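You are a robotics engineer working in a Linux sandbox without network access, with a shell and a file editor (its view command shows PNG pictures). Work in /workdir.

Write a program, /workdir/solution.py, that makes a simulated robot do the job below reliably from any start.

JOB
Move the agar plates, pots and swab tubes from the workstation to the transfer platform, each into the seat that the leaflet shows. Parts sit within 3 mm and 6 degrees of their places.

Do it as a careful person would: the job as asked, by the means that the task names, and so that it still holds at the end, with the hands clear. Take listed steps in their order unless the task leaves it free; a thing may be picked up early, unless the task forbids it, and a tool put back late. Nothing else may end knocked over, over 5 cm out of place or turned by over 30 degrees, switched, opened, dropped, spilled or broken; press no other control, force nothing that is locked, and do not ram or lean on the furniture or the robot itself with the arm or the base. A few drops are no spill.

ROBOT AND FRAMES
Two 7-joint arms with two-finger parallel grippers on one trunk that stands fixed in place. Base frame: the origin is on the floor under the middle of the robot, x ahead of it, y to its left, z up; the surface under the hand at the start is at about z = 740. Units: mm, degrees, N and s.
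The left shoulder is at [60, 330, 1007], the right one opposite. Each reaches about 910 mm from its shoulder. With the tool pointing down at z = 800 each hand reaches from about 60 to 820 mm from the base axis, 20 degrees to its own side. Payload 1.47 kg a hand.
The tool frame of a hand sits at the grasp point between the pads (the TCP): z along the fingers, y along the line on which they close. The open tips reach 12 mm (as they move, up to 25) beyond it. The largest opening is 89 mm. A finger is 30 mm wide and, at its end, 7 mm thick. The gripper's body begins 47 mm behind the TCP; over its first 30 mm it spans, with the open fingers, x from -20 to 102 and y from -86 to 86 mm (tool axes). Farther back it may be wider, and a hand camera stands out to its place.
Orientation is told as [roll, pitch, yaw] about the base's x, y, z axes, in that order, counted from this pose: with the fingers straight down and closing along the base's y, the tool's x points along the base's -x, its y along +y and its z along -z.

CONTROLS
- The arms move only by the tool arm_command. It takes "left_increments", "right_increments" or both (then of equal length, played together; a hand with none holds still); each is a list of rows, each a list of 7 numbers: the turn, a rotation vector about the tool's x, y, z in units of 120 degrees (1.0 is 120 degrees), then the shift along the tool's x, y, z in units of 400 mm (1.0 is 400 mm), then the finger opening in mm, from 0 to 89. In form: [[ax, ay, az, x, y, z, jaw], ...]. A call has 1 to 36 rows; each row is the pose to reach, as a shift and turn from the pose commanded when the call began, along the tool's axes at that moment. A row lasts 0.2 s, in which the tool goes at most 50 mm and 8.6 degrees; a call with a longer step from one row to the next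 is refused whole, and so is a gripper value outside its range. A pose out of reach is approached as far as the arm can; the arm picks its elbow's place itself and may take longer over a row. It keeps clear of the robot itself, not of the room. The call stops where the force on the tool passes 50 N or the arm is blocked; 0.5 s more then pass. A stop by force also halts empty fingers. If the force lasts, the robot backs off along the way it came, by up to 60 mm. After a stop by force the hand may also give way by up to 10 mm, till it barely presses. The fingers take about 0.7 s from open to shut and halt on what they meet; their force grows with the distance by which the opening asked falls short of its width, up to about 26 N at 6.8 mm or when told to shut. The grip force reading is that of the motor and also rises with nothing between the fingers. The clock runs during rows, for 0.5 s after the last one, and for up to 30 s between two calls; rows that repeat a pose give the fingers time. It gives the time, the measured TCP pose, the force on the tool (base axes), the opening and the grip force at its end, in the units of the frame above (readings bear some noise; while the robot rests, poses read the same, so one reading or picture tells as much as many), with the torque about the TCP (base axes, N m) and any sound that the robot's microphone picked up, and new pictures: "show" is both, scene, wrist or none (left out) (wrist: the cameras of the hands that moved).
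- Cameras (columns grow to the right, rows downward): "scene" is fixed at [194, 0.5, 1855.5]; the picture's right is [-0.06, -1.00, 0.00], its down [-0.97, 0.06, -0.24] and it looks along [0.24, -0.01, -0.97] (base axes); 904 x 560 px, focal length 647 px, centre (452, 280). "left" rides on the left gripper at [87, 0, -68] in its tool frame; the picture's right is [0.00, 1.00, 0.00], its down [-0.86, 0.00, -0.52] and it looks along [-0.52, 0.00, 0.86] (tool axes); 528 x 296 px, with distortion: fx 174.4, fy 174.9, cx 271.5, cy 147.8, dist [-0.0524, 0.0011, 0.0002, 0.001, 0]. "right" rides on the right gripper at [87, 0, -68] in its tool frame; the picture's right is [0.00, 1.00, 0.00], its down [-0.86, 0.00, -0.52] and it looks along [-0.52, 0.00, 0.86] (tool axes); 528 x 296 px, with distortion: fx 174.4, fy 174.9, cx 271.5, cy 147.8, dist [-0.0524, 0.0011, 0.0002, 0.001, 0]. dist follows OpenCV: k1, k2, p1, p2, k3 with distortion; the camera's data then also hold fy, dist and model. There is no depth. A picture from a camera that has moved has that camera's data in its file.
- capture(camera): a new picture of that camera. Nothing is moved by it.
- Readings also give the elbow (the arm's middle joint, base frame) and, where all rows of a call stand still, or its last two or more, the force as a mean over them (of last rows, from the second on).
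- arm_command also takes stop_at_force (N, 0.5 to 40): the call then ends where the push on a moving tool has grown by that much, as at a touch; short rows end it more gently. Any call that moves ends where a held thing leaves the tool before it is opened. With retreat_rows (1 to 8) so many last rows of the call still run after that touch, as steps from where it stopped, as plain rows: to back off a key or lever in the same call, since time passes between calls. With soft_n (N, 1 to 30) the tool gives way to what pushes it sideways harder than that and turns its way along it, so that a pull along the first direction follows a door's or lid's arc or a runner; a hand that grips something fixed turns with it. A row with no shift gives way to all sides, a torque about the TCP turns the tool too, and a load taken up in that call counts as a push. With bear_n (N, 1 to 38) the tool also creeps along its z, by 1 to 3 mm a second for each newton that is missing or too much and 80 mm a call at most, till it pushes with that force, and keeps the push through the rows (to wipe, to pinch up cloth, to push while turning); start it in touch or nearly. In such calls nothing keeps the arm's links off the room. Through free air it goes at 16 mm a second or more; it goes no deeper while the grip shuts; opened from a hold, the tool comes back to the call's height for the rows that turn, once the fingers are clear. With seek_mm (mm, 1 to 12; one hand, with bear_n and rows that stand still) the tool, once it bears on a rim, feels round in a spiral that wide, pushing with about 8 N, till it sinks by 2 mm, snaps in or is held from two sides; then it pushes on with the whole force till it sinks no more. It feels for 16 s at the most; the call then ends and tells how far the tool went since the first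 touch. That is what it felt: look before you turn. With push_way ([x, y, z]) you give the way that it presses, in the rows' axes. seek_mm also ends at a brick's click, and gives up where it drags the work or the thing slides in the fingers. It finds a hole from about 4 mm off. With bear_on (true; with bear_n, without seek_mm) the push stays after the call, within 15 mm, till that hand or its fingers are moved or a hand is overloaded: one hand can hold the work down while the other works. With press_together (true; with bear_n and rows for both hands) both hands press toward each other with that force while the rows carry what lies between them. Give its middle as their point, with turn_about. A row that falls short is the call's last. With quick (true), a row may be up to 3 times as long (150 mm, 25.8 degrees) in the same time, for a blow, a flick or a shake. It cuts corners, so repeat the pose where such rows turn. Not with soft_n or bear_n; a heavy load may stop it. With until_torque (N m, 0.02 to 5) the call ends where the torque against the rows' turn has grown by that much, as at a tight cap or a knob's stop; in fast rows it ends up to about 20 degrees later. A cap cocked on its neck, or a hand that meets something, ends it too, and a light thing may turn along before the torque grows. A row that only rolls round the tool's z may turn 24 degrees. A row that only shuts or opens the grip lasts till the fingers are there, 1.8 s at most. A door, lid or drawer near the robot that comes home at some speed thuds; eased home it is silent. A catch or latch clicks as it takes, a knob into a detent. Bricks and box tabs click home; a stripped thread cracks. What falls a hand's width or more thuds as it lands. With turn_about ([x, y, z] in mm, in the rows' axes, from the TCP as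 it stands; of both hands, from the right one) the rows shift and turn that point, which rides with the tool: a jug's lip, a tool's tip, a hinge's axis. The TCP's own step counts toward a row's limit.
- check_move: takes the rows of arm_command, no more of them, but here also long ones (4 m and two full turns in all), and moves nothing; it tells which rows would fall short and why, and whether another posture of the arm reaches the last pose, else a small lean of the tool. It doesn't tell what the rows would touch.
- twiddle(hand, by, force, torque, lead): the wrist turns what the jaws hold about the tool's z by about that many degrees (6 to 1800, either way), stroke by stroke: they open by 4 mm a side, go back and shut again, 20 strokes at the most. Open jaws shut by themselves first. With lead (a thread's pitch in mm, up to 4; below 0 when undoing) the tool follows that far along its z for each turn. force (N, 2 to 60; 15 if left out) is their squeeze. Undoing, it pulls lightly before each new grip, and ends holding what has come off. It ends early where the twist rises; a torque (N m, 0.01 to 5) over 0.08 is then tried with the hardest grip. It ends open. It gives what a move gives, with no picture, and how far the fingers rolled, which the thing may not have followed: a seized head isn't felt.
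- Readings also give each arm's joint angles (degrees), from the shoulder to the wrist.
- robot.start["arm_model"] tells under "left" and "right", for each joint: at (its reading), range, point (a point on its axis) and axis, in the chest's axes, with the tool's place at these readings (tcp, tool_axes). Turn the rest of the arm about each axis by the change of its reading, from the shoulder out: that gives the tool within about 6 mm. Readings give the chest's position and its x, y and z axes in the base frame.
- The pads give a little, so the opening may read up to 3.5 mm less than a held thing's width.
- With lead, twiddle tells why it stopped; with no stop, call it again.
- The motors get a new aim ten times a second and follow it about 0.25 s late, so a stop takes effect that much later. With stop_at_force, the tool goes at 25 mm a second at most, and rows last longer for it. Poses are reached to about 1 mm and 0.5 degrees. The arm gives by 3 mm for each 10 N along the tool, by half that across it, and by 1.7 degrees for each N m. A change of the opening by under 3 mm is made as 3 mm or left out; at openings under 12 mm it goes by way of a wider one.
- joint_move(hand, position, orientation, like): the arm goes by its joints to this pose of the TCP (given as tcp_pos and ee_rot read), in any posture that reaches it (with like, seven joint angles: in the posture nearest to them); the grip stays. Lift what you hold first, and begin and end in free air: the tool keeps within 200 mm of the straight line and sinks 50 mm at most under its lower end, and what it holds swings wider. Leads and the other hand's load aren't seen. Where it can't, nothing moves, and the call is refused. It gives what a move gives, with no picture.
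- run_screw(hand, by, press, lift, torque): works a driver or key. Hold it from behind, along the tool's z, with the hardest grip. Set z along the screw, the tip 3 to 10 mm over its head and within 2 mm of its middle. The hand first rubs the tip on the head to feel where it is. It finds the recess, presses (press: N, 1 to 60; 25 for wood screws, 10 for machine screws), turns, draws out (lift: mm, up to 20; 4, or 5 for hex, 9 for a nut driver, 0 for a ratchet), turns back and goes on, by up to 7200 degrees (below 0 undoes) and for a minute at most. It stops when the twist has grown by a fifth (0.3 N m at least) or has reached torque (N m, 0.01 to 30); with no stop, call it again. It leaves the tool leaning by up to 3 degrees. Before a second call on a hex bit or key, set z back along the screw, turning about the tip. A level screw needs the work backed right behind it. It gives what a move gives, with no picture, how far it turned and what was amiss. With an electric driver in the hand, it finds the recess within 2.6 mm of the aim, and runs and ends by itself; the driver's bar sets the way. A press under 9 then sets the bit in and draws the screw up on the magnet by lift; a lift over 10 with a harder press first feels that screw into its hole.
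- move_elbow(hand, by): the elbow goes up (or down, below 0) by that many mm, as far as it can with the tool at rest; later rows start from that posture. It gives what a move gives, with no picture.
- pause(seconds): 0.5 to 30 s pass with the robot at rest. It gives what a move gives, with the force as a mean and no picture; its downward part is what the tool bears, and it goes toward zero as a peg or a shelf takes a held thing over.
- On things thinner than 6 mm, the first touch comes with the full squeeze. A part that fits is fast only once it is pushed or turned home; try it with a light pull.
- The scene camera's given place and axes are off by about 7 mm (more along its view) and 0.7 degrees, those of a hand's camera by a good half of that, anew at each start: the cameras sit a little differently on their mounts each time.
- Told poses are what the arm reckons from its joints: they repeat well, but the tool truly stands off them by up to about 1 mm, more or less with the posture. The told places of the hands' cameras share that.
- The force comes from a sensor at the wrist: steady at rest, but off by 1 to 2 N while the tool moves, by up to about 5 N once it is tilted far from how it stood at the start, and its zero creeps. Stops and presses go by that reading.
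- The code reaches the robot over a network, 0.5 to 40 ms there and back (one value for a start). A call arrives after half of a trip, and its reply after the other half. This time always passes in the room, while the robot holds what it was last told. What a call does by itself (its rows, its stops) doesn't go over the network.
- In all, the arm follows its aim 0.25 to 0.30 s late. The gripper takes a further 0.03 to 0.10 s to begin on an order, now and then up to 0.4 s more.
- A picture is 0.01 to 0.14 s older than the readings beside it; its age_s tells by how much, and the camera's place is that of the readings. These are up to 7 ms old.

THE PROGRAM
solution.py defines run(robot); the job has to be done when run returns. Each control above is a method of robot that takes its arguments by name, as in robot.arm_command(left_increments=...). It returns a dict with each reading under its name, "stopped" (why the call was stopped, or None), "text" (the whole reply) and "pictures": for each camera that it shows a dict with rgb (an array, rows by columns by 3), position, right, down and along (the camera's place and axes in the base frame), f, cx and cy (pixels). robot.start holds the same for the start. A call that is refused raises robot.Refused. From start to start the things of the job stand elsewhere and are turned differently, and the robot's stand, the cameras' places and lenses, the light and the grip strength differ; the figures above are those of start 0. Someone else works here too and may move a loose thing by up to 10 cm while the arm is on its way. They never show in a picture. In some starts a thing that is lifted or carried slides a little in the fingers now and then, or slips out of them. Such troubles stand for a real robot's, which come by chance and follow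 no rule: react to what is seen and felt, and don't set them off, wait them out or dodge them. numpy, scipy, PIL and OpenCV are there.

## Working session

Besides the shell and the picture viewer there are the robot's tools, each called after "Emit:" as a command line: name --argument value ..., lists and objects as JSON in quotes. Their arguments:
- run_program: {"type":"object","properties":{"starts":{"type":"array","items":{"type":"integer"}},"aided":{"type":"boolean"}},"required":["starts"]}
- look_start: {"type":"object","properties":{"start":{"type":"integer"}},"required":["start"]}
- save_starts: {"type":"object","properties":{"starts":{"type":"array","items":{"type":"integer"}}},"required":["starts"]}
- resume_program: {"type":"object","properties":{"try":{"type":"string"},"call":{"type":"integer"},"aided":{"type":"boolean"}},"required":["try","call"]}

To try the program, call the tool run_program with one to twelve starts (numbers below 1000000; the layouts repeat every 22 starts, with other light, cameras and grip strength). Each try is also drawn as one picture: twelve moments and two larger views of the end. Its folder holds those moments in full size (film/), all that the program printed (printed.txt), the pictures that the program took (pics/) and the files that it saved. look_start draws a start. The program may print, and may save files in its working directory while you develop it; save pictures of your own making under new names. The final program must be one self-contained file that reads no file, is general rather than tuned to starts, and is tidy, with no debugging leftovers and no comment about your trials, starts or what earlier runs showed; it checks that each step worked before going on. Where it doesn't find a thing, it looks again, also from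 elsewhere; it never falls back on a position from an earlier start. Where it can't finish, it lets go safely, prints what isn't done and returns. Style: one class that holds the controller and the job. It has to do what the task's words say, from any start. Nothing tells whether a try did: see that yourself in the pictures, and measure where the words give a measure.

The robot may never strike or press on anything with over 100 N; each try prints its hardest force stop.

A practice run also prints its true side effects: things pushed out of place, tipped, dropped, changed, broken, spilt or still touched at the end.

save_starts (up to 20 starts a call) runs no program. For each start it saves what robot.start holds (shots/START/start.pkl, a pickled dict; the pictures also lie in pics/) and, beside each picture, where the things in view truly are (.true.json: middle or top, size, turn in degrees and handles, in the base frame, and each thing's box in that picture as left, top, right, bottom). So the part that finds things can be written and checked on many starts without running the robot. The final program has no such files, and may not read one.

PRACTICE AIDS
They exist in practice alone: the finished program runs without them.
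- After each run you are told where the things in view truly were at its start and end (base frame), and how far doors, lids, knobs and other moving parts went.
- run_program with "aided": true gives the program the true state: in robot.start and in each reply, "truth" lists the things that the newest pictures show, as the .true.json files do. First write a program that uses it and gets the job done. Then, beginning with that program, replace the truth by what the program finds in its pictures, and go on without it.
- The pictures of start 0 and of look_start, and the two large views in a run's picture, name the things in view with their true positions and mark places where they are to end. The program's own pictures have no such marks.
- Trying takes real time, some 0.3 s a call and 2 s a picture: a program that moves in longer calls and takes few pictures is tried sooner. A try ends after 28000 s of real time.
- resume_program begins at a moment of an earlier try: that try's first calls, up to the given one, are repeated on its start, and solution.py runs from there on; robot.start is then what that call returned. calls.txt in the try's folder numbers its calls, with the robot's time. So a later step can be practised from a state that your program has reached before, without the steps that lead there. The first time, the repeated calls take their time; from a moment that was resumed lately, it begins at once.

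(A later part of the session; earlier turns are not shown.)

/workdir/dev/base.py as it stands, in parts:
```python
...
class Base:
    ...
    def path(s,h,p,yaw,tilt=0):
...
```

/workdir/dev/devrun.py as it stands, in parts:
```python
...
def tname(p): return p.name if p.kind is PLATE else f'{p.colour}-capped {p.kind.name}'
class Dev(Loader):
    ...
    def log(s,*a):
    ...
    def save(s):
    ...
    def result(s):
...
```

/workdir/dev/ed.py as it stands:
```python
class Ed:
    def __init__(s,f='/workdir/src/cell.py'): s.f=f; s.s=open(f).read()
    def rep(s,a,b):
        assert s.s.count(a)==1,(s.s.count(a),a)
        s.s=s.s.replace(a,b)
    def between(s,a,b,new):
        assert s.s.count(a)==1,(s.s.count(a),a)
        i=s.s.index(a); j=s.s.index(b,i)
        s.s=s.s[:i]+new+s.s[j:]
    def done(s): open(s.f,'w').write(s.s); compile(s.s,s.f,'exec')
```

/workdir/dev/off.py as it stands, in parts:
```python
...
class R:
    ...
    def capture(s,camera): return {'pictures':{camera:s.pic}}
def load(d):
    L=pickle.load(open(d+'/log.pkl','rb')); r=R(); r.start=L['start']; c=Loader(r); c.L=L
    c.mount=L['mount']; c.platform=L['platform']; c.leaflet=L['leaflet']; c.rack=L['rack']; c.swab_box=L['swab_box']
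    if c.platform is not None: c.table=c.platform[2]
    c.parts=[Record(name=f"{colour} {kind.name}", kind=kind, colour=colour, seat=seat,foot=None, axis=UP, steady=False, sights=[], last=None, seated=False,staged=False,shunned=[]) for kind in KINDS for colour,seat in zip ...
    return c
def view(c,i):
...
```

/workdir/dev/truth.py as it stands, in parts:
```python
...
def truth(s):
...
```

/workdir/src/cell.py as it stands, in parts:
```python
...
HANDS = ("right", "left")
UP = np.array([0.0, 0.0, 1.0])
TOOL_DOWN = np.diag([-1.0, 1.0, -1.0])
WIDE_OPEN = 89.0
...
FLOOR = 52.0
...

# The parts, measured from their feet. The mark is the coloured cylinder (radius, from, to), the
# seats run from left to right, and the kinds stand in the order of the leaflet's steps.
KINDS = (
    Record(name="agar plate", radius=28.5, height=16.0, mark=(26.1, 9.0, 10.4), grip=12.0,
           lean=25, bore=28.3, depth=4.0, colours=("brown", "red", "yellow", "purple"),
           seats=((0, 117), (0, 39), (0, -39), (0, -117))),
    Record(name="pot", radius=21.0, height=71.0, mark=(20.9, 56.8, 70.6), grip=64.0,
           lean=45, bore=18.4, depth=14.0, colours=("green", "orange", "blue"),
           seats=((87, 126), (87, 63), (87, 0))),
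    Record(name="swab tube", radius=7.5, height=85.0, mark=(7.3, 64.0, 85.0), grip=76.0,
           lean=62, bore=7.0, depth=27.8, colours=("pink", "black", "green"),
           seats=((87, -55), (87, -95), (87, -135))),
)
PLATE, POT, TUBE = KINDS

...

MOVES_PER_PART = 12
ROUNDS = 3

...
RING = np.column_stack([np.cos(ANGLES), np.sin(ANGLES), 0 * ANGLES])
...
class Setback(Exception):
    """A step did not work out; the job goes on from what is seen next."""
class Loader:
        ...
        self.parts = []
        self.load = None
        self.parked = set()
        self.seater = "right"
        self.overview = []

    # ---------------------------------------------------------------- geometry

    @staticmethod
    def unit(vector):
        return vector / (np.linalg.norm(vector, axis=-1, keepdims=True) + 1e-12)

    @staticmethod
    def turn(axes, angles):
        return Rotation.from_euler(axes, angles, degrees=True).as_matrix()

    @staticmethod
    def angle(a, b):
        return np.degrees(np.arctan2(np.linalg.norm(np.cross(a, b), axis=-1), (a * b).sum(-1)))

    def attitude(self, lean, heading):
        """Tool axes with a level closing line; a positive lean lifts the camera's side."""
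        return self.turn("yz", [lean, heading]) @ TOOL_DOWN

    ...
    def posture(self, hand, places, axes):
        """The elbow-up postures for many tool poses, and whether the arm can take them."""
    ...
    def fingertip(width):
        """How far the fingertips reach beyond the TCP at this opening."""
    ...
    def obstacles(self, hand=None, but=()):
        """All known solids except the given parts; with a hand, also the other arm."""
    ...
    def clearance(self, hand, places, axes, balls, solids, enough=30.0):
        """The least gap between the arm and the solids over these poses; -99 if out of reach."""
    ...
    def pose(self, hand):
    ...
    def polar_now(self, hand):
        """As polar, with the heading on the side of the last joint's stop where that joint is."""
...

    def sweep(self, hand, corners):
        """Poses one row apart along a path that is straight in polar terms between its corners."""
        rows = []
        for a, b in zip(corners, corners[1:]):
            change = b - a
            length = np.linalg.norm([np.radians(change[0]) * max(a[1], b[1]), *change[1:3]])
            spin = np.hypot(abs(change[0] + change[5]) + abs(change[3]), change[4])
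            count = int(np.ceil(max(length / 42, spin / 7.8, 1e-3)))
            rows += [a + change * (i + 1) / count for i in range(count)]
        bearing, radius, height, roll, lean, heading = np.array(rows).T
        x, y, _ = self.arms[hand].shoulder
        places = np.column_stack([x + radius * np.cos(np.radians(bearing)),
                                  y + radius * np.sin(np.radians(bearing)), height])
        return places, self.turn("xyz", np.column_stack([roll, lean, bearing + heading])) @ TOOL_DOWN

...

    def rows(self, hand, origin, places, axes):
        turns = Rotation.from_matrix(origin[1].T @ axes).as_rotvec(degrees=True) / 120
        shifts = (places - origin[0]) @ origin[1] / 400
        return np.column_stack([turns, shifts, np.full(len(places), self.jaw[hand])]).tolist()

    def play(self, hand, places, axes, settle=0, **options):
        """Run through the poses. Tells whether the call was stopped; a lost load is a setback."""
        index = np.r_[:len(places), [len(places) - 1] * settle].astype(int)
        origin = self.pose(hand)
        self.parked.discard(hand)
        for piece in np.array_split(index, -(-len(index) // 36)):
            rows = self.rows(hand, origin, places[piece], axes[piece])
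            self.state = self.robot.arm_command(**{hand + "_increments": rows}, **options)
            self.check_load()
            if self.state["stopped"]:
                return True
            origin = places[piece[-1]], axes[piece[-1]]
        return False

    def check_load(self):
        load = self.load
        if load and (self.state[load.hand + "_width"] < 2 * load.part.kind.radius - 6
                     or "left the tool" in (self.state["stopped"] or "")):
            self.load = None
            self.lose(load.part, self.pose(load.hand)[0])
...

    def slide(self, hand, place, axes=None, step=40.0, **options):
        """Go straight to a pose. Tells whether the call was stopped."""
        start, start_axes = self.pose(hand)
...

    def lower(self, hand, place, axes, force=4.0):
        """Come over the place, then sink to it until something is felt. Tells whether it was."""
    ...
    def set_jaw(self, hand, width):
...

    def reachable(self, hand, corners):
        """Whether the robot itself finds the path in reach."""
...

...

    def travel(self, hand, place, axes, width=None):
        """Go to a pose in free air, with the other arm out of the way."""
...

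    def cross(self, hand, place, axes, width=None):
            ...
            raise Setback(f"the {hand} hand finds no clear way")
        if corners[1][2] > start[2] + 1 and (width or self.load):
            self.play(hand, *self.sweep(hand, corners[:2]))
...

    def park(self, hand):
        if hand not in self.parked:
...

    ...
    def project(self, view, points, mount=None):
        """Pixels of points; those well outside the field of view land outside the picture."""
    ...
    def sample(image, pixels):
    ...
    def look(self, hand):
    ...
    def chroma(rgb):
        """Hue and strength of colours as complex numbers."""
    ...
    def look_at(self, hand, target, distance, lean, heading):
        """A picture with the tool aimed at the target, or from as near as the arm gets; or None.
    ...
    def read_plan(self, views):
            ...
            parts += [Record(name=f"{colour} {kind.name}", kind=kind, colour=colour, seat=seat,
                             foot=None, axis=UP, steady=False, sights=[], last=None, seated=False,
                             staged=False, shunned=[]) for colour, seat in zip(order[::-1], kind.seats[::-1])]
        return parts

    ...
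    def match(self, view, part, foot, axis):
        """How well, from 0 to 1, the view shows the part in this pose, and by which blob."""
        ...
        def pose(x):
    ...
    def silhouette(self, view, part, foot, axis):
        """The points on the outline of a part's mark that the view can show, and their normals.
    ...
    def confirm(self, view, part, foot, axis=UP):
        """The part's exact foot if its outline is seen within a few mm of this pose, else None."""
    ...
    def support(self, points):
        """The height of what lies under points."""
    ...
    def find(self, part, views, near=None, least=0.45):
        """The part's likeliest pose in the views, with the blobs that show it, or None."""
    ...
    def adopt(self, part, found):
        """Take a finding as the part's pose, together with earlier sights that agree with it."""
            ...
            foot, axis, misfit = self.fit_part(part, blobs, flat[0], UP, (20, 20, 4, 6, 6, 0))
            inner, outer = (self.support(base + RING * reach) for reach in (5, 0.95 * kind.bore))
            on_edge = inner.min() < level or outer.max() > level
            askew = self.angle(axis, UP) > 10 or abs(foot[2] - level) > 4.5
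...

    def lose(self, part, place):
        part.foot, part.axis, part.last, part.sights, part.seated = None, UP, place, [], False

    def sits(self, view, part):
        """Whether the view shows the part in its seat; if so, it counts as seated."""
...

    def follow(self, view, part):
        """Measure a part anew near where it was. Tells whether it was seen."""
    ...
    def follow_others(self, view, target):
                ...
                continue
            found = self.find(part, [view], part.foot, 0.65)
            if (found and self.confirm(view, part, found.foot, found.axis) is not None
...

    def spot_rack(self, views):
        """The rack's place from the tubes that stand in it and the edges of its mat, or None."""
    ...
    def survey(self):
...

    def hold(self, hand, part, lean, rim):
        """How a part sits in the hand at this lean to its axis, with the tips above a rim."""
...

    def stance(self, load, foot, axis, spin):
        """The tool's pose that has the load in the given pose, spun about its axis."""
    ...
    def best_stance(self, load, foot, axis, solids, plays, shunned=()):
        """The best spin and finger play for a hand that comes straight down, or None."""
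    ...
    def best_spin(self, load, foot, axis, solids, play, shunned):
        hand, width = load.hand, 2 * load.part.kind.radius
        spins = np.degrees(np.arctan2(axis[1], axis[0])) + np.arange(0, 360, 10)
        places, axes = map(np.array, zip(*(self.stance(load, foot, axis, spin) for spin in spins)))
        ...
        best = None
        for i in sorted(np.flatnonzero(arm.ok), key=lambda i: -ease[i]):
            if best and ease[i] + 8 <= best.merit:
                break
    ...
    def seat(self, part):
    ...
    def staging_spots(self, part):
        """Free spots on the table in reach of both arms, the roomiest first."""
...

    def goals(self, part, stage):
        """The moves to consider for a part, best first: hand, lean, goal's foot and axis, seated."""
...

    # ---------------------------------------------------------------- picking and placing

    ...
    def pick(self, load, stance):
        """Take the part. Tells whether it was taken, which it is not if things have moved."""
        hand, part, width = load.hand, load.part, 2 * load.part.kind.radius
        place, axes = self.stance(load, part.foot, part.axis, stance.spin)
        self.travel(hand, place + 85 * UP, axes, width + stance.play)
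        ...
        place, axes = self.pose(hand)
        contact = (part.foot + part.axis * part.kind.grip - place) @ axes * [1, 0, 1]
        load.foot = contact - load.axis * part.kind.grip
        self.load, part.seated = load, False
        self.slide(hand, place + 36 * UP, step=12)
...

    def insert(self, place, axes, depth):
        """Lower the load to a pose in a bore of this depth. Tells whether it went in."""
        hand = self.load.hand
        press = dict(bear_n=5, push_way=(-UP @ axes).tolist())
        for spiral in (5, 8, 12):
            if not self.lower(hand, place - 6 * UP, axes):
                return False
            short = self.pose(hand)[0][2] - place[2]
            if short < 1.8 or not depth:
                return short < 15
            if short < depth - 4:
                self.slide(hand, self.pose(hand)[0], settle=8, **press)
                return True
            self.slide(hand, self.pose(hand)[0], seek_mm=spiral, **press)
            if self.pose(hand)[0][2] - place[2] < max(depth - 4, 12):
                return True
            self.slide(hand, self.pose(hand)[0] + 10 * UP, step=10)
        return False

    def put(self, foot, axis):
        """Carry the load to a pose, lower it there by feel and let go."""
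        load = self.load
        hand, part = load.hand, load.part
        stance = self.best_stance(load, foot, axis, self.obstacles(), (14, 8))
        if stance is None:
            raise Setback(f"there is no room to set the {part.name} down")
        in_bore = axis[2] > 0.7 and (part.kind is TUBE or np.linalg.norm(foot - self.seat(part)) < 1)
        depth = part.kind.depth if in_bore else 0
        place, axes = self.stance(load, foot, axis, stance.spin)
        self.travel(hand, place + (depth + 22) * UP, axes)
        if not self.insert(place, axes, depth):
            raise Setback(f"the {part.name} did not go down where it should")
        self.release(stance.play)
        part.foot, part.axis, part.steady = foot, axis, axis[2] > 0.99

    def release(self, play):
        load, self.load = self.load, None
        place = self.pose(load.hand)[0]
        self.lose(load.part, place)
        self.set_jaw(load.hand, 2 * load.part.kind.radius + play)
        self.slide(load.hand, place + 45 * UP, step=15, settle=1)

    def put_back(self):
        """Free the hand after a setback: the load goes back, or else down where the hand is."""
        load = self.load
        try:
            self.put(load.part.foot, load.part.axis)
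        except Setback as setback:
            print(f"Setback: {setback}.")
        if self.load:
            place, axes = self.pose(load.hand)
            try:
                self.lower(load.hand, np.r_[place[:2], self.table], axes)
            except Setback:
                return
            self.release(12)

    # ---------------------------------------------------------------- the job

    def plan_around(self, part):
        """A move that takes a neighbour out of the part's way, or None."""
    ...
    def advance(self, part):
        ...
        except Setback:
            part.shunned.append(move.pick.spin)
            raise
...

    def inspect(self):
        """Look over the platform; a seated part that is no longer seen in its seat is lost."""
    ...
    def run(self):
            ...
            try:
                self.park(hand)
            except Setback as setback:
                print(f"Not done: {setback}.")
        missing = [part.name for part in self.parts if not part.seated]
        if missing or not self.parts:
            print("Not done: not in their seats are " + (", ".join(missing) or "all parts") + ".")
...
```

View /workdir/v/m.png

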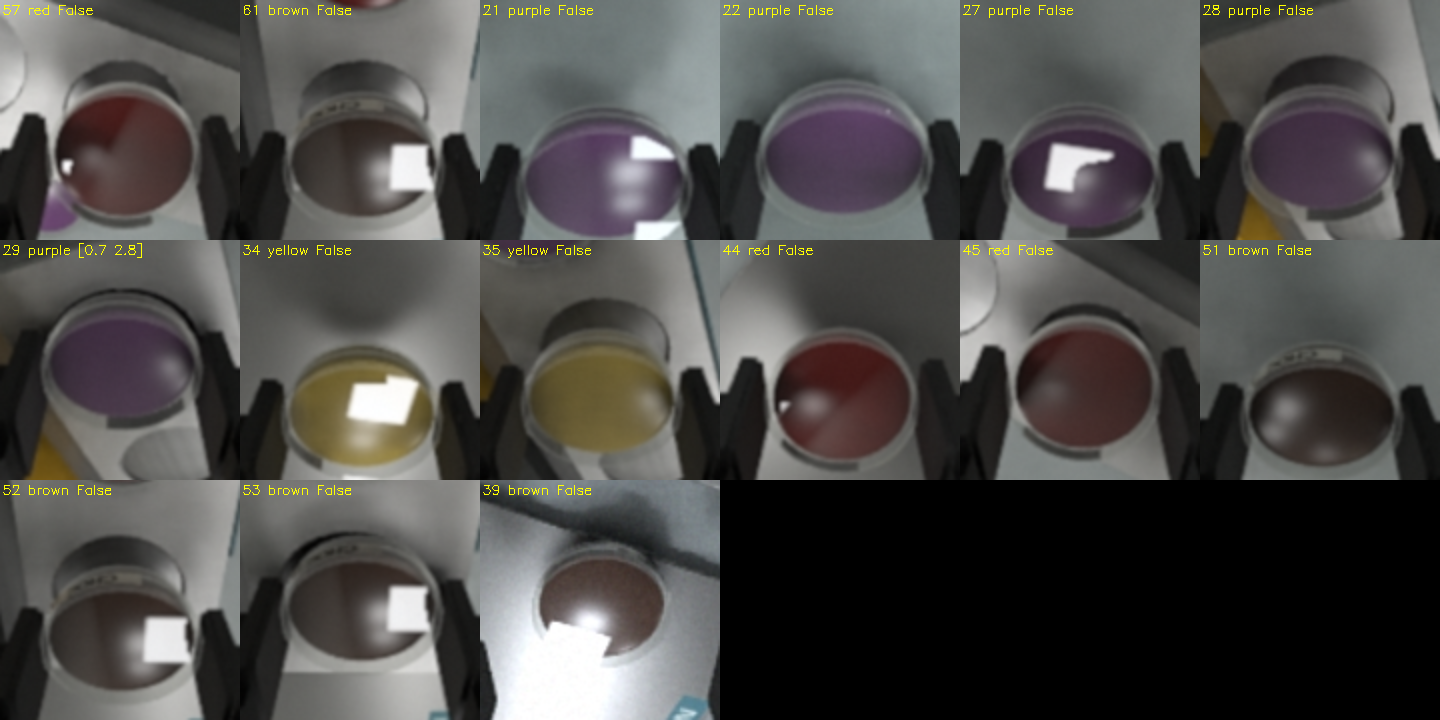

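```bash
cd /workdir && cat > /tmp/g.py <<'E'
import sys,glob; sys.path.insert(0,'/workdir/dev')
from off import *
PLATE.mark=(26,11,11.6)
for r in sorted(glob.glob('runs/012_*')):
    c=load(r); out={}
    for i,s in enumerate(c.L['shots']):
        v=view(c,i)
        for p in c.parts:
            t=v.truth.get(tname(p))
            if p.kind is not PLATE or not t: continue
            foot=np.array(t['centre'])-UP*8
            if np.linalg.norm(foot-v.place)>330: continue
            m,b=c.match(v,p,foot,UP)
            if m>0.3 and b.whole>0.8:
                px=c.project(v,np.vstack([foot+UP*12+RING*q for q in (5,10,15,19)])); col=c.sample(v.image,px)
                sat=np.abs(c.chroma(col))/col.max(1)
                out.setdefault((p.colour,t['tilt']>90),[]).append(np.percentile(sat,85))
    print(r,{k:np.percentile(x,[0,10,50,100]).round(2).tolist() for k,x in out.items()})
E
python /tmp/g.py
```

```text
runs/012_start1 {('red', False): [0.31, 0.46, 0.54, 0.59], ('yellow', False): [0.48, 0.52, 0.53, 0.55], ('brown', False): [0.21, 0.21, 0.27, 0.31], ('purple', False): [0.2, 0.24, 0.31, 0.35]}
runs/012_start2 {('purple', False): [0.32, 0.32, 0.33, 0.36], ('red', False): [0.39, 0.52, 0.57, 0.67], ('brown', False): [0.18, 0.19, 0.24, 0.28], ('yellow', False): [0.53, 0.53, 0.54, 0.56]}
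runs/012_start4 {('brown', False): [0.18, 0.18, 0.24, 0.32], ('purple', False): [0.3, 0.3, 0.32, 0.35], ('yellow', False): [0.42, 0.42, 0.53, 0.55], ('red', False): [0.45, 0.48, 0.52, 0.63]}
runs/012_start6 {('brown', False): [0.19, 0.21, 0.27, 0.3], ('red', False): [0.43, 0.47, 0.58, 0.64], ('purple', False): [0.34, 0.35, 0.35, 0.36], ('purple', True): [0.16, 0.16, 0.17, 0.17], ('yellow', False): [0.48, 0.5, 0.52, 0.55]}
```

```bash
cd /workdir && cat > /tmp/e.py <<'E'
import sys; sys.path.insert(0,'/workdir/dev')
from ed import Ed
e=Ed()
e.rep("mark=(26.1, 9.0, 10.4)","mark=(26.0, 11.0, 11.6)")
e.between("    def sweep(self, hand, corners):","    def rows(self",'''    def sweep(self, hand, corners, share=1.0):
        """Poses a share of a row apart on a path that runs straight in polar terms."""
        rows = []
        for a, b in zip(corners, corners[1:]):
            change = b - a
            length = np.linalg.norm([np.radians(change[0]) * max(a[1], b[1]), *change[1:3]])
            spin = np.hypot(abs(change[0] + change[5]) + abs(change[3]), change[4])
            count = int(np.ceil(max(length / 42, spin / 7.8, 1e-3) / share))
            rows += [a + change * (i + 1) / count for i in range(count)]
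        bearing, radius, height, roll, lean, heading = np.array(rows).T
        x, y, _ = self.arms[hand].shoulder
        places = np.column_stack([x + radius * np.cos(np.radians(bearing)),
                                  y + radius * np.sin(np.radians(bearing)), height])
        angles = np.column_stack([roll, lean, bearing + heading])
        return places, self.turn("xyz", angles) @ TOOL_DOWN

    def route(self, hand, start, goal, balls, solids):
        """The lowest clear way up, across and down between two polar poses, or None."""
        def gap(*corners):
            return self.clearance(hand, *self.sweep(hand, [corners[0], *corners], 0.5), balls, solids)

        def drop(corner):
            axes = self.sweep(hand, [corner, corner])[1][0]
            return -((balls[0] @ axes.T)[:, 2] - balls[1]).min()

        def above(end, height, margin):
            least = min(gap(end), margin) - 2
            for inward, aside in product((0, 40, 100, 200), (0, 3, -3)):
                corner = end + [aside, -inward, max(height - end[2], 0), 0, 0, 0]
                if gap(corner) > margin and gap(end, corner) > least:
                    return corner
            return None

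        if gap(goal) < 0:
            return None
        unknown = not self.parts or any(part.foot is None for part in self.parts)
        lowest = self.table + (160 if unknown else 90) + max(drop(start), drop(goal))
        for margin, rise in product((24, 12), (0, 20, 45, 75, 120, 200)):
            a, b = (above(end, lowest + rise, margin) for end in (start, goal))
            if a is None or b is None:
                continue
            inner = [np.r_[corner[0], min(corner[1], 480), corner[2:]] for corner in (a, b)]
            for corners in ([a, b], [a, *inner, b]):
                if gap(*corners) > margin:
                    return [start, *corners, goal]
        return None

''')
e.rep('''            self.state = self.robot.arm_command(**{hand + "_increments": rows}, **options)
            self.check_load()
''','''            self.command(self.robot.arm_command, **{hand + "_increments": rows}, **options)
''')
e.rep('''    def check_load(self):
        load = self.load
''','''    def command(self, control, **arguments):
        """Call a control. A refusal is a setback, and so is a lost load."""
        try:
            self.state = control(**arguments)
        except self.robot.Refused as refusal:
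            raise Setback(f"a move was refused ({refusal})") from refusal
        load = self.load
''')
e.rep('''Tells whether the call was stopped; a lost load is a setback."""''','''Tells whether the call was stopped."""''')
e.between("    def reachable(self","    def travel(self",'''    def tidy_arm(self, hand):
        """With the tool at rest, untwist the upper arm and bring the elbow up."""
        place, axes = self.pose(hand)
        orientation = self.state[hand + "_ee_rot"]
        try:
            for _ in range(4):
                joints = np.array(self.state[hand + "_joint angles"])
                if abs(joints[2]) < 50:
                    break
                joints[[0, 2]] += np.sign(joints[2]) * np.array([35, -35])
                self.command(self.robot.joint_move, hand=hand, position=place.tolist(),
                             orientation=orientation, like=joints.tolist())
            sag = (self.posture(hand, place[None], axes[None]).elbow_height[0]
                   - self.state[hand + "_elbow"][2])
            if sag > 15:
                self.command(self.robot.move_elbow, hand=hand, by=float(sag))
        except Setback as setback:
            if not isinstance(setback.__cause__, self.robot.Refused):
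                raise

''')
e.between("        if corners[1][2] > start[2] + 1 and (width or self.load):","    def park(self",'''        twisted = abs(self.state[hand + "_joint angles"][2]) > 50
        if twisted or (width and width != self.jaw[hand] and corners[1][2] > start[2] + 1):
            if self.play(hand, *self.sweep(hand, corners[:2])):
                raise Setback(f"the {hand} hand was held up")
            self.tidy_arm(hand)
            corners[:2] = [self.polar_now(hand)]
        if width:
            self.jaw[hand] = min(width, WIDE_OPEN)
        stopped = self.play(hand, *self.sweep(hand, corners), settle=1)
        if stopped or np.linalg.norm(self.pose(hand)[0] - place) > 8:
            raise Setback(f"the {hand} hand did not get where it should")
        self.tidy_arm(hand)

''')
# conservative neighbours
e.between("            found = self.find(part, [view], part.foot, 0.65)","    def spot_rack",'''            found = self.find(part, [view], part.foot, 0.7)
            if (found and self.silhouette(view, part, part.foot, part.axis)
                    and self.angle(found.axis, part.axis) < 20
                    and abs(found.foot[2] - part.foot[2]) < 12
                    and self.confirm(view, part, found.foot, found.axis) is not None):
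                self.adopt(part, found)
                moved = True
        return moved

''')
e.rep('''            inner, outer = (self.support(base + RING * reach) for reach in (5, 0.95 * kind.bore))
''','''            inner, outer = (self.support(base + RING * reach) for reach in (5, kind.sprawl))
''')
e.rep("lean=25, bore=28.3, depth=4.0,","lean=25, bore=28.3, depth=4.0, sprawl=27.0,")
e.rep("lean=45, bore=18.4, depth=14.0,","lean=45, bore=18.4, depth=14.0, sprawl=36.0,")
e.rep("lean=62, bore=7.0, depth=27.8,","lean=62, bore=7.0, depth=27.8, sprawl=7.0,")
e.between("    def sits(self","    def follow(self",'''    def in_seat(self, view, part):
        foot = self.confirm(view, part, self.seat(part))
        return (foot is not None
                and np.linalg.norm(foot - self.seat(part)) < (2.8 if part.kind is PLATE else 4))

    def sits(self, view, part):
        """Whether the view shows the part in its seat; if so, it counts as seated."""
        if not self.in_seat(view, part):
            return False
        part.foot, part.axis, part.steady, part.seated = self.seat(part), UP, True, True
        return True

''')
e.between("    def insert(self","    def put(self",'''    def insert(self, place, axes, depth):
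        """Lower the load to a pose in a bore of this depth. Tells whether it went in.

        A hand that stops short has met the rim, unless the load has slid in the fingers.
        """
        hand, part = self.load.hand, self.load.part
        press = dict(bear_n=5, push_way=(-UP @ axes).tolist())

        def short():
            return self.pose(hand)[0][2] - place[2]

        def entered():
            return short() < max(1.8, depth - 4) or self.in_seat(self.look(hand), part)

        for spiral in (5, 8, 12):
            if not self.lower(hand, place - 7 * UP, axes):
                return False
            if short() < 1.8 or not depth:
                return short() < 20
            if entered():
                self.slide(hand, self.pose(hand)[0], settle=8, **press)
                return True
            self.slide(hand, self.pose(hand)[0], seek_mm=spiral, **press)
            if entered():
                return True
            self.slide(hand, self.pose(hand)[0] + 10 * UP, step=10)
        return False

''')
e.done()
E
python /tmp/e.py && grep -n "check_load\|raise_elbow" src/cell.py; sed -n '/def command/,/def slide/p' src/cell.py
```

```text
    def command(self, control, **arguments):
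        """Call a control. A refusal is a setback, and so is a lost load."""
        try:
            self.state = control(**arguments)
        except self.robot.Refused as refusal:
            raise Setback(f"a move was refused ({refusal})") from refusal
        load = self.load
        if load and (self.state[load.hand + "_width"] < 2 * load.part.kind.radius - 6
                     or "left the tool" in (self.state["stopped"] or "")):
            self.load = None
            self.lose(load.part, self.pose(load.hand)[0])
            raise Setback(f"the {load.part.name} slipped out of the fingers")

    def slide(self, hand, place, axes=None, step=40.0, **options):
```

```bash
cd /workdir && cat > /tmp/e.py <<'E'
import sys; sys.path.insert(0,'/workdir/dev')
from ed import Ed
e=Ed()
e.rep('''        if twisted or (width and width != self.jaw[hand] and corners[1][2] > start[2] + 1):
''','''        if twisted or ((width or self.load) and corners[1][2] > start[2] + 1):
''')
e.between("# The parts, measured from their feet.","PLATE, POT, TUBE = KINDS",'''# The parts, measured from their feet, in the order of the leaflet's steps. The mark is the coloured
# cylinder (radius, from, to), grips are (height, width) with the usual one first, the sprawl is how
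# far from under its mark a leaning part may touch, and the seats run from left to right.
KINDS = (
    Record(name="agar plate", radius=28.5, height=16.0, mark=(26.0, 11.0, 11.6), sprawl=27.0,
           grips=((12, 57),), lean=25, bore=28.3, depth=4.0,
           colours=("brown", "red", "yellow", "purple"),
           seats=((0, 117), (0, 39), (0, -39), (0, -117))),
    Record(name="pot", radius=21.0, height=71.0, mark=(20.9, 56.8, 70.6), sprawl=36.0,
           grips=((64, 42), (36, 37), (12, 37)), lean=45, bore=18.4, depth=14.0,
           colours=("green", "orange", "blue"), seats=((87, 126), (87, 63), (87, 0))),
    Record(name="swab tube", radius=7.5, height=85.0, mark=(7.3, 64.0, 85.0), sprawl=7.0,
           grips=((76, 15), (42, 13), (14, 13)), lean=62, bore=7.0, depth=27.8,
           colours=("pink", "black", "green"), seats=((87, -55), (87, -95), (87, -135))),
)
''')
e.rep('''        if load and (self.state[load.hand + "_width"] < 2 * load.part.kind.radius - 6
                     or "left the tool" in (self.state["stopped"] or "")):
            self.load = None
''','''        if load and (self.state[load.hand + "_width"] < load.width - 6
                     or "left the tool" in (self.state["stopped"] or "")):
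            self.load, load.part.dropped = None, True
''')
e.rep('''                             foot=None, axis=UP, steady=False, sights=[], last=None, seated=False,
                             staged=False, shunned=[]) for colour, seat in zip(order[::-1], kind.seats[::-1])]
''','''                             foot=None, axis=UP, last=None, sights=[], failures=[], steady=False,
                             seated=False, staged=False, dropped=False, inverted=False)
                      for colour, seat in zip(order[::-1], kind.seats[::-1])]
''')
e.rep('''        part.foot, part.axis, part.last, part.sights, part.seated = None, UP, place, [], False
''','''        part.foot, part.axis, part.last, part.seated = None, UP, place, False
        part.sights, part.failures = [], []
''')
e.between("    def hold(self","    def stance(self",'''    def hold(self, hand, part, lean, grip, rim):
        """How a part sits in the hand at this lean to its axis, with the tips above a rim."""
        (height, width), lying = grip, part.axis[2] < 0.7
        tip = self.fingertip(width)
        axis = self.turn("y", -lean) @ -UP
        slant = np.radians(lean - 90 * np.sign(lean) * lying)
        sink = width / 2 - 2 if lying else height - rim
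        contact = (tip - 12) * UP
        if 12 * np.cos(slant) + 15 * abs(np.sin(slant)) > sink:
            side = -1 if slant < 0 else 1
            back = min(15, 0.35 * sink / max(abs(np.tan(slant)), 1e-6))
            contact = ([-15 * side, 0, tip]
                       + self.turn("y", -np.degrees(slant)) @ [side * back, 0, -sink])
        return Record(hand=hand, part=part, lean=lean, height=height, width=width, axis=axis,
                      foot=contact - height * axis)

''')
e.rep("        hand, width = load.hand, 2 * load.part.kind.radius\n        spins","        hand, width = load.hand, load.width\n        spins")
e.rep('''        for i in sorted(np.flatnonzero(arm.ok), key=lambda i: -ease[i]):
''','''        upright = (np.abs(axes[:, 2, 1]) < 0.4) & (axes[:, 2, 2] < 0)
        for i in sorted(np.flatnonzero(arm.ok & upright), key=lambda i: -ease[i]):
''')
e.between("    def goals(self","    # ---------------------------------------------------------------- picking",'''    def moves(self, part, stage):
        """The moves to consider for a part, best first: hand, lean, grip, and the goal's pose."""
        kind, lying = part.kind, part.axis[2] < 0.7
        grip, spots = kind.grips[0], self.staging_spots(part)
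        leans = (60, 68) if lying else (0, 15, 25, 35, 45, 55, 62)
        ready = (part.steady and not part.inverted) or kind is TUBE
        direct = [(self.seater, lean, grip, self.seat(part), UP) for lean in leans
                  if ready and not stage]
        gentle = [move for move in direct if move[1] <= kind.lean or lying]
        yield from gentle
        if part.inverted and part.steady and not stage:
            for hand, spot, azimuth in product(HANDS, spots, range(0, 360, 45)):
                axis = self.turn("yz", [FLIP, azimuth]) @ UP
                yield hand, leans[-1], grip, spot + FLIP_HEIGHT * UP, axis
        if kind is not TUBE and (stage or not ready or not part.staged):
            for lean, hand, spot in product(leans, HANDS, spots):
                yield hand, lean, grip, spot, UP
        yield from direct[len(gentle):]
        for lean, grip, hand, spot, swing in product(
                (90, -90, 115, -65, 65, -115, 135, -45), kind.grips, HANDS, spots[:2] * lying,
                (60, -60, 100, -100)):
            axis = self.turn("yz", [90, self.bearing(self.seater, spot) + swing]) @ UP
            yield hand, lean, grip, spot + grip[1] / 2 * UP - axis * kind.height / 2, axis

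    def plan(self, part, stage=False):
        """The easiest move that takes the part to its seat or nearer to it, or None."""
        solids, picks = self.obstacles(but=[part.name]), {}
        on_platform = self.support(part.foot) > self.table + FLOOR - 1
        for hand, lean, grip, foot, axis in self.moves(part, stage):
            shunned = [spin for *key, spin in part.failures if key == [hand, lean]]
            seats = np.array_equal(foot, self.seat(part))
            rim = 6 if seats or on_platform or not part.steady else 4
            load, key = self.hold(hand, part, lean, grip, rim), (hand, lean, grip, rim)
            if key not in picks:
                picks[key] = len(shunned) < 2 and self.best_stance(
                    load, part.foot, part.axis, solids, (18, 9), shunned)
            if picks[key] and self.best_stance(load, foot, axis, solids, (8,)):
                return Record(load=load, pick=picks[key], foot=foot, axis=axis, seats=seats)
        return None

''')
e.rep("        hand, part, width = load.hand, load.part, 2 * load.part.kind.radius\n","        hand, part, width = load.hand, load.part, load.width\n")
e.rep('''        contact = (part.foot + part.axis * part.kind.grip - place) @ axes * [1, 0, 1]
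        load.foot = contact - load.axis * part.kind.grip
''','''        contact = (part.foot + part.axis * load.height - place) @ axes * [1, 0, 1]
        load.foot = contact - load.axis * load.height
''')
e.between("    def put(self","    # ---------------------------------------------------------------- the job",'''    def put(self, foot, axis):
        """Carry the load to a pose, lower it there by feel and let go.

        A plate that is being turned over is let go just above the table, past its tipping point.
        """
        load = self.load
        hand, part = load.hand, load.part
        stance = self.best_stance(load, foot, axis, self.obstacles(), (14, 8))
        if stance is None:
            raise Setback(f"there is no room to set the {part.name} down")
        in_bore = np.array_equal(foot, self.seat(part)) or (
            part.kind is TUBE and axis[2] > 0.7 and foot[2] > self.table + 1)
        depth = part.kind.depth if in_bore else 0
        place, axes = self.stance(load, foot, axis, stance.spin)
        self.travel(hand, place + (depth + 24) * UP, axes)
        if axis[2] < -0.2:
            self.lower(hand, place, axes)
            self.release(stance.play)
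            return
        if not self.insert(place, axes, depth):
            raise Setback(f"the {part.name} did not go down where it should")
        self.release(stance.play)
        part.foot, part.axis, part.steady = foot, axis, axis[2] > 0.99

    def release(self, play):
        load, self.load = self.load, None
        place = self.pose(load.hand)[0]
        self.lose(load.part, place)
        self.set_jaw(load.hand, load.width + play)
        self.slide(load.hand, place + 45 * UP, step=15, settle=1)

    def put_back(self):
        """Free the hand after a setback: set the load aside, back or else down where it is."""
        hand, part = self.load.hand, self.load.part
        poses = [(spot, UP) for spot in self.staging_spots(part)[:1]]
        poses.insert(0 if part.kind is TUBE else 1, (part.foot, part.axis))
        for foot, axis in poses:
            if self.load:
                self.attempt(self.put, foot, axis)
        if self.load:
            place, axes = self.pose(hand)
            self.attempt(self.lower, hand, np.r_[place[:2], self.table], axes)
        if self.load:
            self.attempt(self.release, 12)

''')
e.rep('''    def plan_around(self, part):''','''    @staticmethod
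    def attempt(step, *arguments):
        try:
            step(*arguments)
        except Setback as setback:
            print(f"Setback: {setback}.")

    def plan_around(self, part):''')
e.between("            part.shunned.append(move.pick.spin)","    def inspect(self",'''            part.failures.append((hand, move.load.lean, move.pick.spin))
            raise
        self.put(move.foot, move.axis)
        part.staged = not move.seats
        if part.foot is not None:
            view = self.look(hand)
            if not (self.sits(view, part) if move.seats else self.follow(view, part)):
                self.lose(part, move.foot)

    def load_part(self, part):
        for _ in range(MOVES_PER_PART):
            if not part.seated:
                self.attempt(self.advance, part)
            if self.load:
                self.put_back()

''')
e.rep('''            try:
                self.park(hand)
            except Setback as setback:
                print(f"Not done: {setback}.")
''','''            self.attempt(self.park, hand)
''')
e.rep('''MOVES_PER_PART = 12
''','''# A plate that lies upside down is turned by this angle and let go with its foot this high.
FLIP, FLIP_HEIGHT = 112.0, 47.0

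MOVES_PER_PART = 12
''')
e.done()
e=Ed('/workdir/dev/off.py')
e.rep("staged=False,shunned=[])","staged=False,failures=[],dropped=False,inverted=False)")
e.done()
E
python /tmp/e.py; grep -n "kind.grip\b\|shunned" src/cell.py
cat > dev/cover.py <<'E'
import sys; sys.path.insert(0,'/workdir/dev')
from off import *
def world(r,shot=18):
    c=load(r); c.overview=[view(c,i) for i in range(19)]; T=c.L['shots'][shot]['truth']
    for p in c.parts:
        t=T[tname(p)]; p.foot=np.array(t['centre'])-UP*p.kind.height/2; p.steady=True
    c.state=c.L['start']; return c
def show(m): return m and (m.load.hand[0],m.load.lean,m.load.height,'spin %.0f merit %.1f play %d'%(m.pick.spin,m.pick.merit,m.pick.play),'seat' if m.seats else (m.foot.round().tolist(),m.axis.round(2).tolist()))
E
cat > /tmp/t.py <<'E'
import sys; sys.path.insert(0,'/workdir/dev')
from cover import *
c=world('runs/012_start4'); print(c.platform.round(),c.leaflet.round(),c.rack.round())
p=c.parts[0]; p.inverted=True
for f in ([380,-90,c.table],[420,0,c.table],p.foot):
    p.foot=np.array(f,float); t=time.time(); m=c.plan(p); print(show(m),round(time.time()-t,1))
p.inverted=False
spot=c.staging_spots(p)[0]
for p in (c.parts[6],c.parts[7]):
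    p.steady=False
    for sw in range(0,360,30):
        p.axis=c.turn("yz",[90,c.bearing('right',spot)+sw])@UP; p.foot=spot+p.kind.radius*UP-p.axis*p.kind.height/2
        t=time.time(); print(p.name,sw,show(c.plan(p)),round(time.time()-t,1))
    p.foot=None
c=world('runs/012_start4');p=c.parts[6]; p.steady=False; p.foot=np.array([758,-53,760.]); p.axis=np.array([-1,0,0.])
t=time.time(); print(show(c.plan(p)),round(time.time()-t,1))
E
python /tmp/t.py
```

```text
1255:    def best_stance(self, load, foot, axis, solids, plays, shunned=()):
1258:            best = self.best_spin(load, foot, axis, solids, play, shunned)
1263:    def best_spin(self, load, foot, axis, solids, play, shunned):
1271:        for spin in shunned:
1339:            shunned = [spin for *key, spin in part.failures if key == [hand, lean]]
1344:                picks[key] = len(shunned) < 2 and self.best_stance(
1345:                    load, part.foot, part.axis, solids, (18, 9), shunned)
[ 556. -233.  740.    0.] [ 735. -294.  741.   12.] [730.  50. 740.   0.]
('r', 62, 12, 'spin 100 merit 9.6 play 18', ([380.0, -90.0, 787.0], [0.0, 0.93, -0.37])) 0.3
('r', 62, 12, 'spin 220 merit 10.8 play 18', ([380.0, -90.0, 787.0], [0.0, 0.93, -0.37])) 0.3
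('r', 62, 12, 'spin 220 merit 10.8 play 18', ([380.0, -90.0, 787.0], [0.0, 0.93, -0.37])) 0.2Traceback (most recent call last):
  File "/tmp/t.py", line 13, in <module>
    t=time.time(); print(p.name,sw,show(c.plan(p)),round(time.time()-t,1))
                                        ~~~~~~^^^
  File "/workdir/src/cell.py", line 1338, in plan
    for hand, lean, grip, foot, axis in self.moves(part, stage):
                                        ~~~~~~~~~~^^^^^^^^^^^^^
  File "/workdir/src/cell.py", line 1329, in moves
    (90, -90, 115, -65, 65, -115, 135, -45), kind.grips, HANDS, spots[:2] * lying,
                                                                ~~~~~~~~~~^~~~~~~
TypeError: can't multiply sequence by non-int of type 'numpy.bool'
```

```bash
cd /workdir && python - <<'E'
import sys; sys.path.insert(0,'/workdir/dev')
from ed import Ed
e=Ed()
e.between("        for lean, grip, hand, spot, swing in product(","    def plan(self",'''        if lying:
            for lean, grip, hand, spot, swing in product(
                    (90, -90, 115, -65, 65, -115, 135, -45), kind.grips, HANDS, spots[:2],
                    (60, -60, 100, -100)):
                axis = self.turn("yz", [90, self.bearing(self.seater, spot) + swing]) @ UP
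                yield hand, lean, grip, spot + grip[1] / 2 * UP - axis * kind.height / 2, axis

''')
e.done()
E
python /tmp/t.py
```

```text
[ 556. -233.  740.    0.] [ 735. -294.  741.   12.] [730.  50. 740.   0.]
('r', 62, 12, 'spin 100 merit 9.6 play 18', ([380.0, -90.0, 787.0], [0.0, 0.93, -0.37])) 0.2
('r', 62, 12, 'spin 220 merit 10.8 play 18', ([380.0, -90.0, 787.0], [0.0, 0.93, -0.37])) 0.1
('r', 62, 12, 'spin 220 merit 10.8 play 18', ([380.0, -90.0, 787.0], [0.0, 0.93, -0.37])) 0.2
green pot 0 ('r', 90, 64, 'spin 217 merit 11.0 play 18', ([384.0, -125.0, 761.0], [-0.12, 0.99, 0.0])) 0.4
green pot 30 ('r', 60, 64, 'spin 247 merit 10.5 play 18', ([380.0, -90.0, 740.0], [0.0, 0.0, 1.0])) 0.1
green pot 60 ('r', 60, 64, 'spin 277 merit 10.0 play 18', ([380.0, -90.0, 740.0], [0.0, 0.0, 1.0])) 0.1
green pot 90 ('r', 60, 64, 'spin 307 merit 9.4 play 18', ([380.0, -90.0, 740.0], [0.0, 0.0, 1.0])) 0.1
green pot 120 ('r', 60, 64, 'spin 337 merit 8.5 play 18', ([380.0, -90.0, 740.0], [0.0, 0.0, 1.0])) 0.1
green pot 150 ('l', 60, 64, 'spin 7 merit 8.8 play 18', ([380.0, -90.0, 740.0], [0.0, 0.0, 1.0])) 0.1
green pot 180 ('l', 60, 64, 'spin 37 merit 9.5 play 18', ([380.0, -90.0, 740.0], [0.0, 0.0, 1.0])) 0.1
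green pot 210 ('l', 60, 64, 'spin 67 merit 10.1 play 18', ([380.0, -90.0, 740.0], [0.0, 0.0, 1.0])) 0.1
green pot 240 ('r', 60, 64, 'spin 97 merit 8.5 play 18', ([380.0, -90.0, 740.0], [0.0, 0.0, 1.0])) 0.1
green pot 270 ('r', 60, 64, 'spin 127 merit 9.4 play 18', ([380.0, -90.0, 740.0], [0.0, 0.0, 1.0])) 0.1
green pot 300 ('r', 90, 64, 'spin 157 merit 11.0 play 18', ([384.0, -125.0, 761.0], [-0.12, 0.99, 0.0])) 0.3
green pot 330 ('r', 90, 64, 'spin 187 merit 11.0 play 18', ([384.0, -125.0, 761.0], [-0.12, 0.99, 0.0])) 0.4
green swab tube 0 ('r', 90, 76, 'spin 217 merit 11.0 play 18', ([385.0, -132.0, 747.0], [-0.12, 0.99, 0.0])) 0.2
green swab tube 30 ('r', 60, 76, 'spin 247 merit 10.5 play 18', 'seat') 0.1
green swab tube 60 ('r', 60, 76, 'spin 277 merit 10.0 play 18', 'seat') 0.1
green swab tube 90 ('r', 60, 76, 'spin 307 merit 9.4 play 18', 'seat') 0.1
green swab tube 120 ('r', 60, 76, 'spin 337 merit 8.5 play 18', 'seat') 0.1
green swab tube 150 ('r', 90, 76, 'spin 7 merit 8.7 play 18', ([385.0, -132.0, 747.0], [-0.12, 0.99, 0.0])) 0.2
green swab tube 180 ('l', 90, 76, 'spin 37 merit 11.0 play 18', ([385.0, -132.0, 747.0], [-0.12, 0.99, 0.0])) 0.2
green swab tube 210 ('r', 90, 76, 'spin 67 merit 8.7 play 18', ([385.0, -132.0, 747.0], [-0.12, 0.99, 0.0])) 0.2
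green swab tube 240 ('r', 60, 76, 'spin 97 merit 8.5 play 18', 'seat') 0.1
green swab tube 270 ('r', 60, 76, 'spin 127 merit 9.4 play 18', 'seat') 0.1
green swab tube 300 ('r', 90, 76, 'spin 157 merit 11.0 play 18', ([385.0, -132.0, 747.0], [-0.12, 0.99, 0.0])) 0.2
green swab tube 330 ('r', 90, 76, 'spin 187 merit 11.0 play 18', ([385.0, -132.0, 747.0], [-0.12, 0.99, 0.0])) 0.2
None 2.0
```

```bash
cd /workdir && sed -i 's/(60, -60, 100, -100)):/(60, 100, -100)):/' src/cell.py && cat > dev/exp2.py <<'E'
from devrun import *
class X(Dev):
    def tru(s,p):
        s.robot.capture(camera='scene'); s.robot.capture(camera='right'); t=s.robot.truth[tname(p)]; s.log('TRUTH',p.name,t['centre'],t['tilt'])
        p.foot=np.r_[t['centre'][:2],s.table]; p.foot[2]=s.support(p.foot); p.axis=UP; p.steady=True; p.sights=[]; return t
    def sight(s,hand,part):
        if s.blind: s.look(hand); return True
        return super().sight(hand,part)
    def run(s):
        s.blind=False
        s.survey()
        for p in s.parts[:4]:
            s.blind=False
            for k in range(2):
                p.inverted=True
                for _ in range(4):
                    s.attempt(s.advance,p)
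                    if s.load: s.put_back()
                    if p.foot is None: break
                t=s.tru(p); s.blind=True
                if k==0:
                    for h,d,l,hd in (('right',210,15,180),('right',210,0,280),('right',210,0,80),('right',60,0,90),('right',60,0,270),('left',200,0,90),('left',70,0,270)):
                        s.look_at(h,p.foot,d,l,hd)
                    s.log('views to',len(s.shots)-1)
            p.inverted=False; s.blind=False; s.load_part(p)
def run(robot):
    d=X(robot)
    try: d.run(); d.result()
    except Exception: d.log(traceback.format_exc())
    d.save()
E
cat > solution.py <<'E'
import sys
sys.path.insert(0,'/workdir/src'); sys.path.insert(0,'/workdir/dev')
from exp2 import run
E
```

```text
(no output)
```

Emit:
run_program --starts '[0]' --aided true

```text
start 0: the program ran to its end; ended at 0 s after 0 calls; force stops 0; side effects: none; picture: runs/013_start0/film.png
truly, at the start (base frame, mm): brown agar plate middle [366.0, 58.0, 748.0], turned 52.0 degrees; red agar plate middle [636.0, 176.0, 754.0], turned -70.0 degrees; yellow agar plate middle [576.0, 70.0, 754.0], turned 123.0 degrees; purple agar plate middle [626.0, 305.0, 748.0], turned -77.0 degrees; green-capped pot middle [440.0, 297.0, 775.0], turned 116.0 degrees; orange-capped pot middle [394.0, 168.0, 775.0], turned 165.0 degrees; blue-capped pot middle [711.0, 260.0, 775.0], turned 170.0 degrees; pink-capped swab tube middle [729.0, 5.0, 788.0], turned -90.0 degrees; black-capped swab tube middle [729.0, 95.0, 788.0], turned -90.0 degrees; green-capped swab tube middle [729.0, 50.0, 788.0], turned -90.0 degrees
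truly, at the end (base frame, mm): brown agar plate middle [366.0, 58.0, 748.0], turned 52.0 degrees; red agar plate middle [636.0, 176.0, 754.0], turned -70.0 degrees; yellow agar plate middle [576.0, 70.0, 754.0], turned 123.0 degrees; purple agar plate middle [626.0, 305.0, 748.0], turned -77.0 degrees; green-capped pot middle [440.0, 297.0, 775.0], turned 116.0 degrees; orange-capped pot middle [394.0, 168.0, 775.0], turned 165.0 degrees; blue-capped pot middle [711.0, 260.0, 775.0], turned 170.0 degrees; pink-capped swab tube middle [729.0, 5.0, 788.0], turned -90.0 degrees; black-capped swab tube middle [729.0, 95.0, 788.0], turned -90.0 degrees; green-capped swab tube middle [729.0, 50.0, 788.0], turned -90.0 degrees
```

```bash
cd /workdir && tail -12 runs/013_start0/dev.txt
```

```text
    self.park(HANDS[hand == "right"])
    ~~~~~~~~~^^^^^^^^^^^^^^^^^^^^^^^^
  File "/workdir/src/cell.py", line 491, in park
    self.cross(hand, place, self.attitude(0, self.bearing(hand, place) + heading))
    ~~~~~~~~~~^^^^^^^^^^^^^^^^^^^^^^^^^^^^^^^^^^^^^^^^^^^^^^^^^^^^^^^^^^^^^^^^^^^^
  File "/workdir/dev/devrun.py", line 38, in cross
    try: super().cross(hand,place,axes,width)
         ~~~~~~~~~~~~~^^^^^^^^^^^^^^^^^^^^^^^
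  File "/workdir/src/cell.py", line 473, in cross
    raise Setback(f"the {hand} hand finds no clear way")
cell.Setback: the left hand finds no clear way
```

```bash
cd /workdir && python - <<'E'
import sys; sys.path.insert(0,'/workdir/dev')
from ed import Ed
e=Ed()
e.rep('''                if gap(corner) > margin and gap(end, corner) > least:
''','''                corner[5] = np.clip(corner[5], 22, 338)
                if gap(corner) > margin and gap(end, corner) > least:
''')
e.done()
E
```

```text
(no output)
```

Emit:
run_program --starts '[0]' --aided true

```text
start 0: the program ran to its end; ended at 260 s after 137 calls; force stops 0; side effects: none; picture: runs/014_start0/film.png
truly, at the start (base frame, mm): brown agar plate middle [366.0, 58.0, 748.0], turned 52.0 degrees; red agar plate middle [636.0, 176.0, 754.0], turned -70.0 degrees; yellow agar plate middle [576.0, 70.0, 754.0], turned 123.0 degrees; purple agar plate middle [626.0, 305.0, 748.0], turned -77.0 degrees; green-capped pot middle [440.0, 297.0, 775.0], turned 116.0 degrees; orange-capped pot middle [394.0, 168.0, 775.0], turned 165.0 degrees; blue-capped pot middle [711.0, 260.0, 775.0], turned 170.0 degrees; pink-capped swab tube middle [729.0, 5.0, 788.0], turned -90.0 degrees; black-capped swab tube middle [729.0, 95.0, 788.0], turned -90.0 degrees; green-capped swab tube middle [729.0, 50.0, 788.0], turned -90.0 degrees
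truly, at the end (base frame, mm): brown agar plate middle [366.0, 58.0, 748.0], turned 52.0 degrees; red agar plate middle [636.0, 176.0, 754.0], turned -70.0 degrees; yellow agar plate middle [358.0, -50.0, 748.0], turned -176.0 degrees; purple agar plate middle [557.0, -352.0, 800.0], turned -14.0 degrees; green-capped pot middle [440.0, 297.0, 775.0], turned 116.0 degrees; orange-capped pot middle [394.0, 168.0, 775.0], turned 165.0 degrees; blue-capped pot middle [711.0, 260.0, 775.0], turned 170.0 degrees; pink-capped swab tube middle [729.0, 5.0, 788.0], turned -90.0 degrees; black-capped swab tube middle [729.0, 95.0, 788.0], turned -90.0 degrees; green-capped swab tube middle [729.0, 50.0, 788.0], turned -90.0 degrees
Setback: the left hand finds no clear way.
Setback: the purple agar plate slipped out of the fingers.
```

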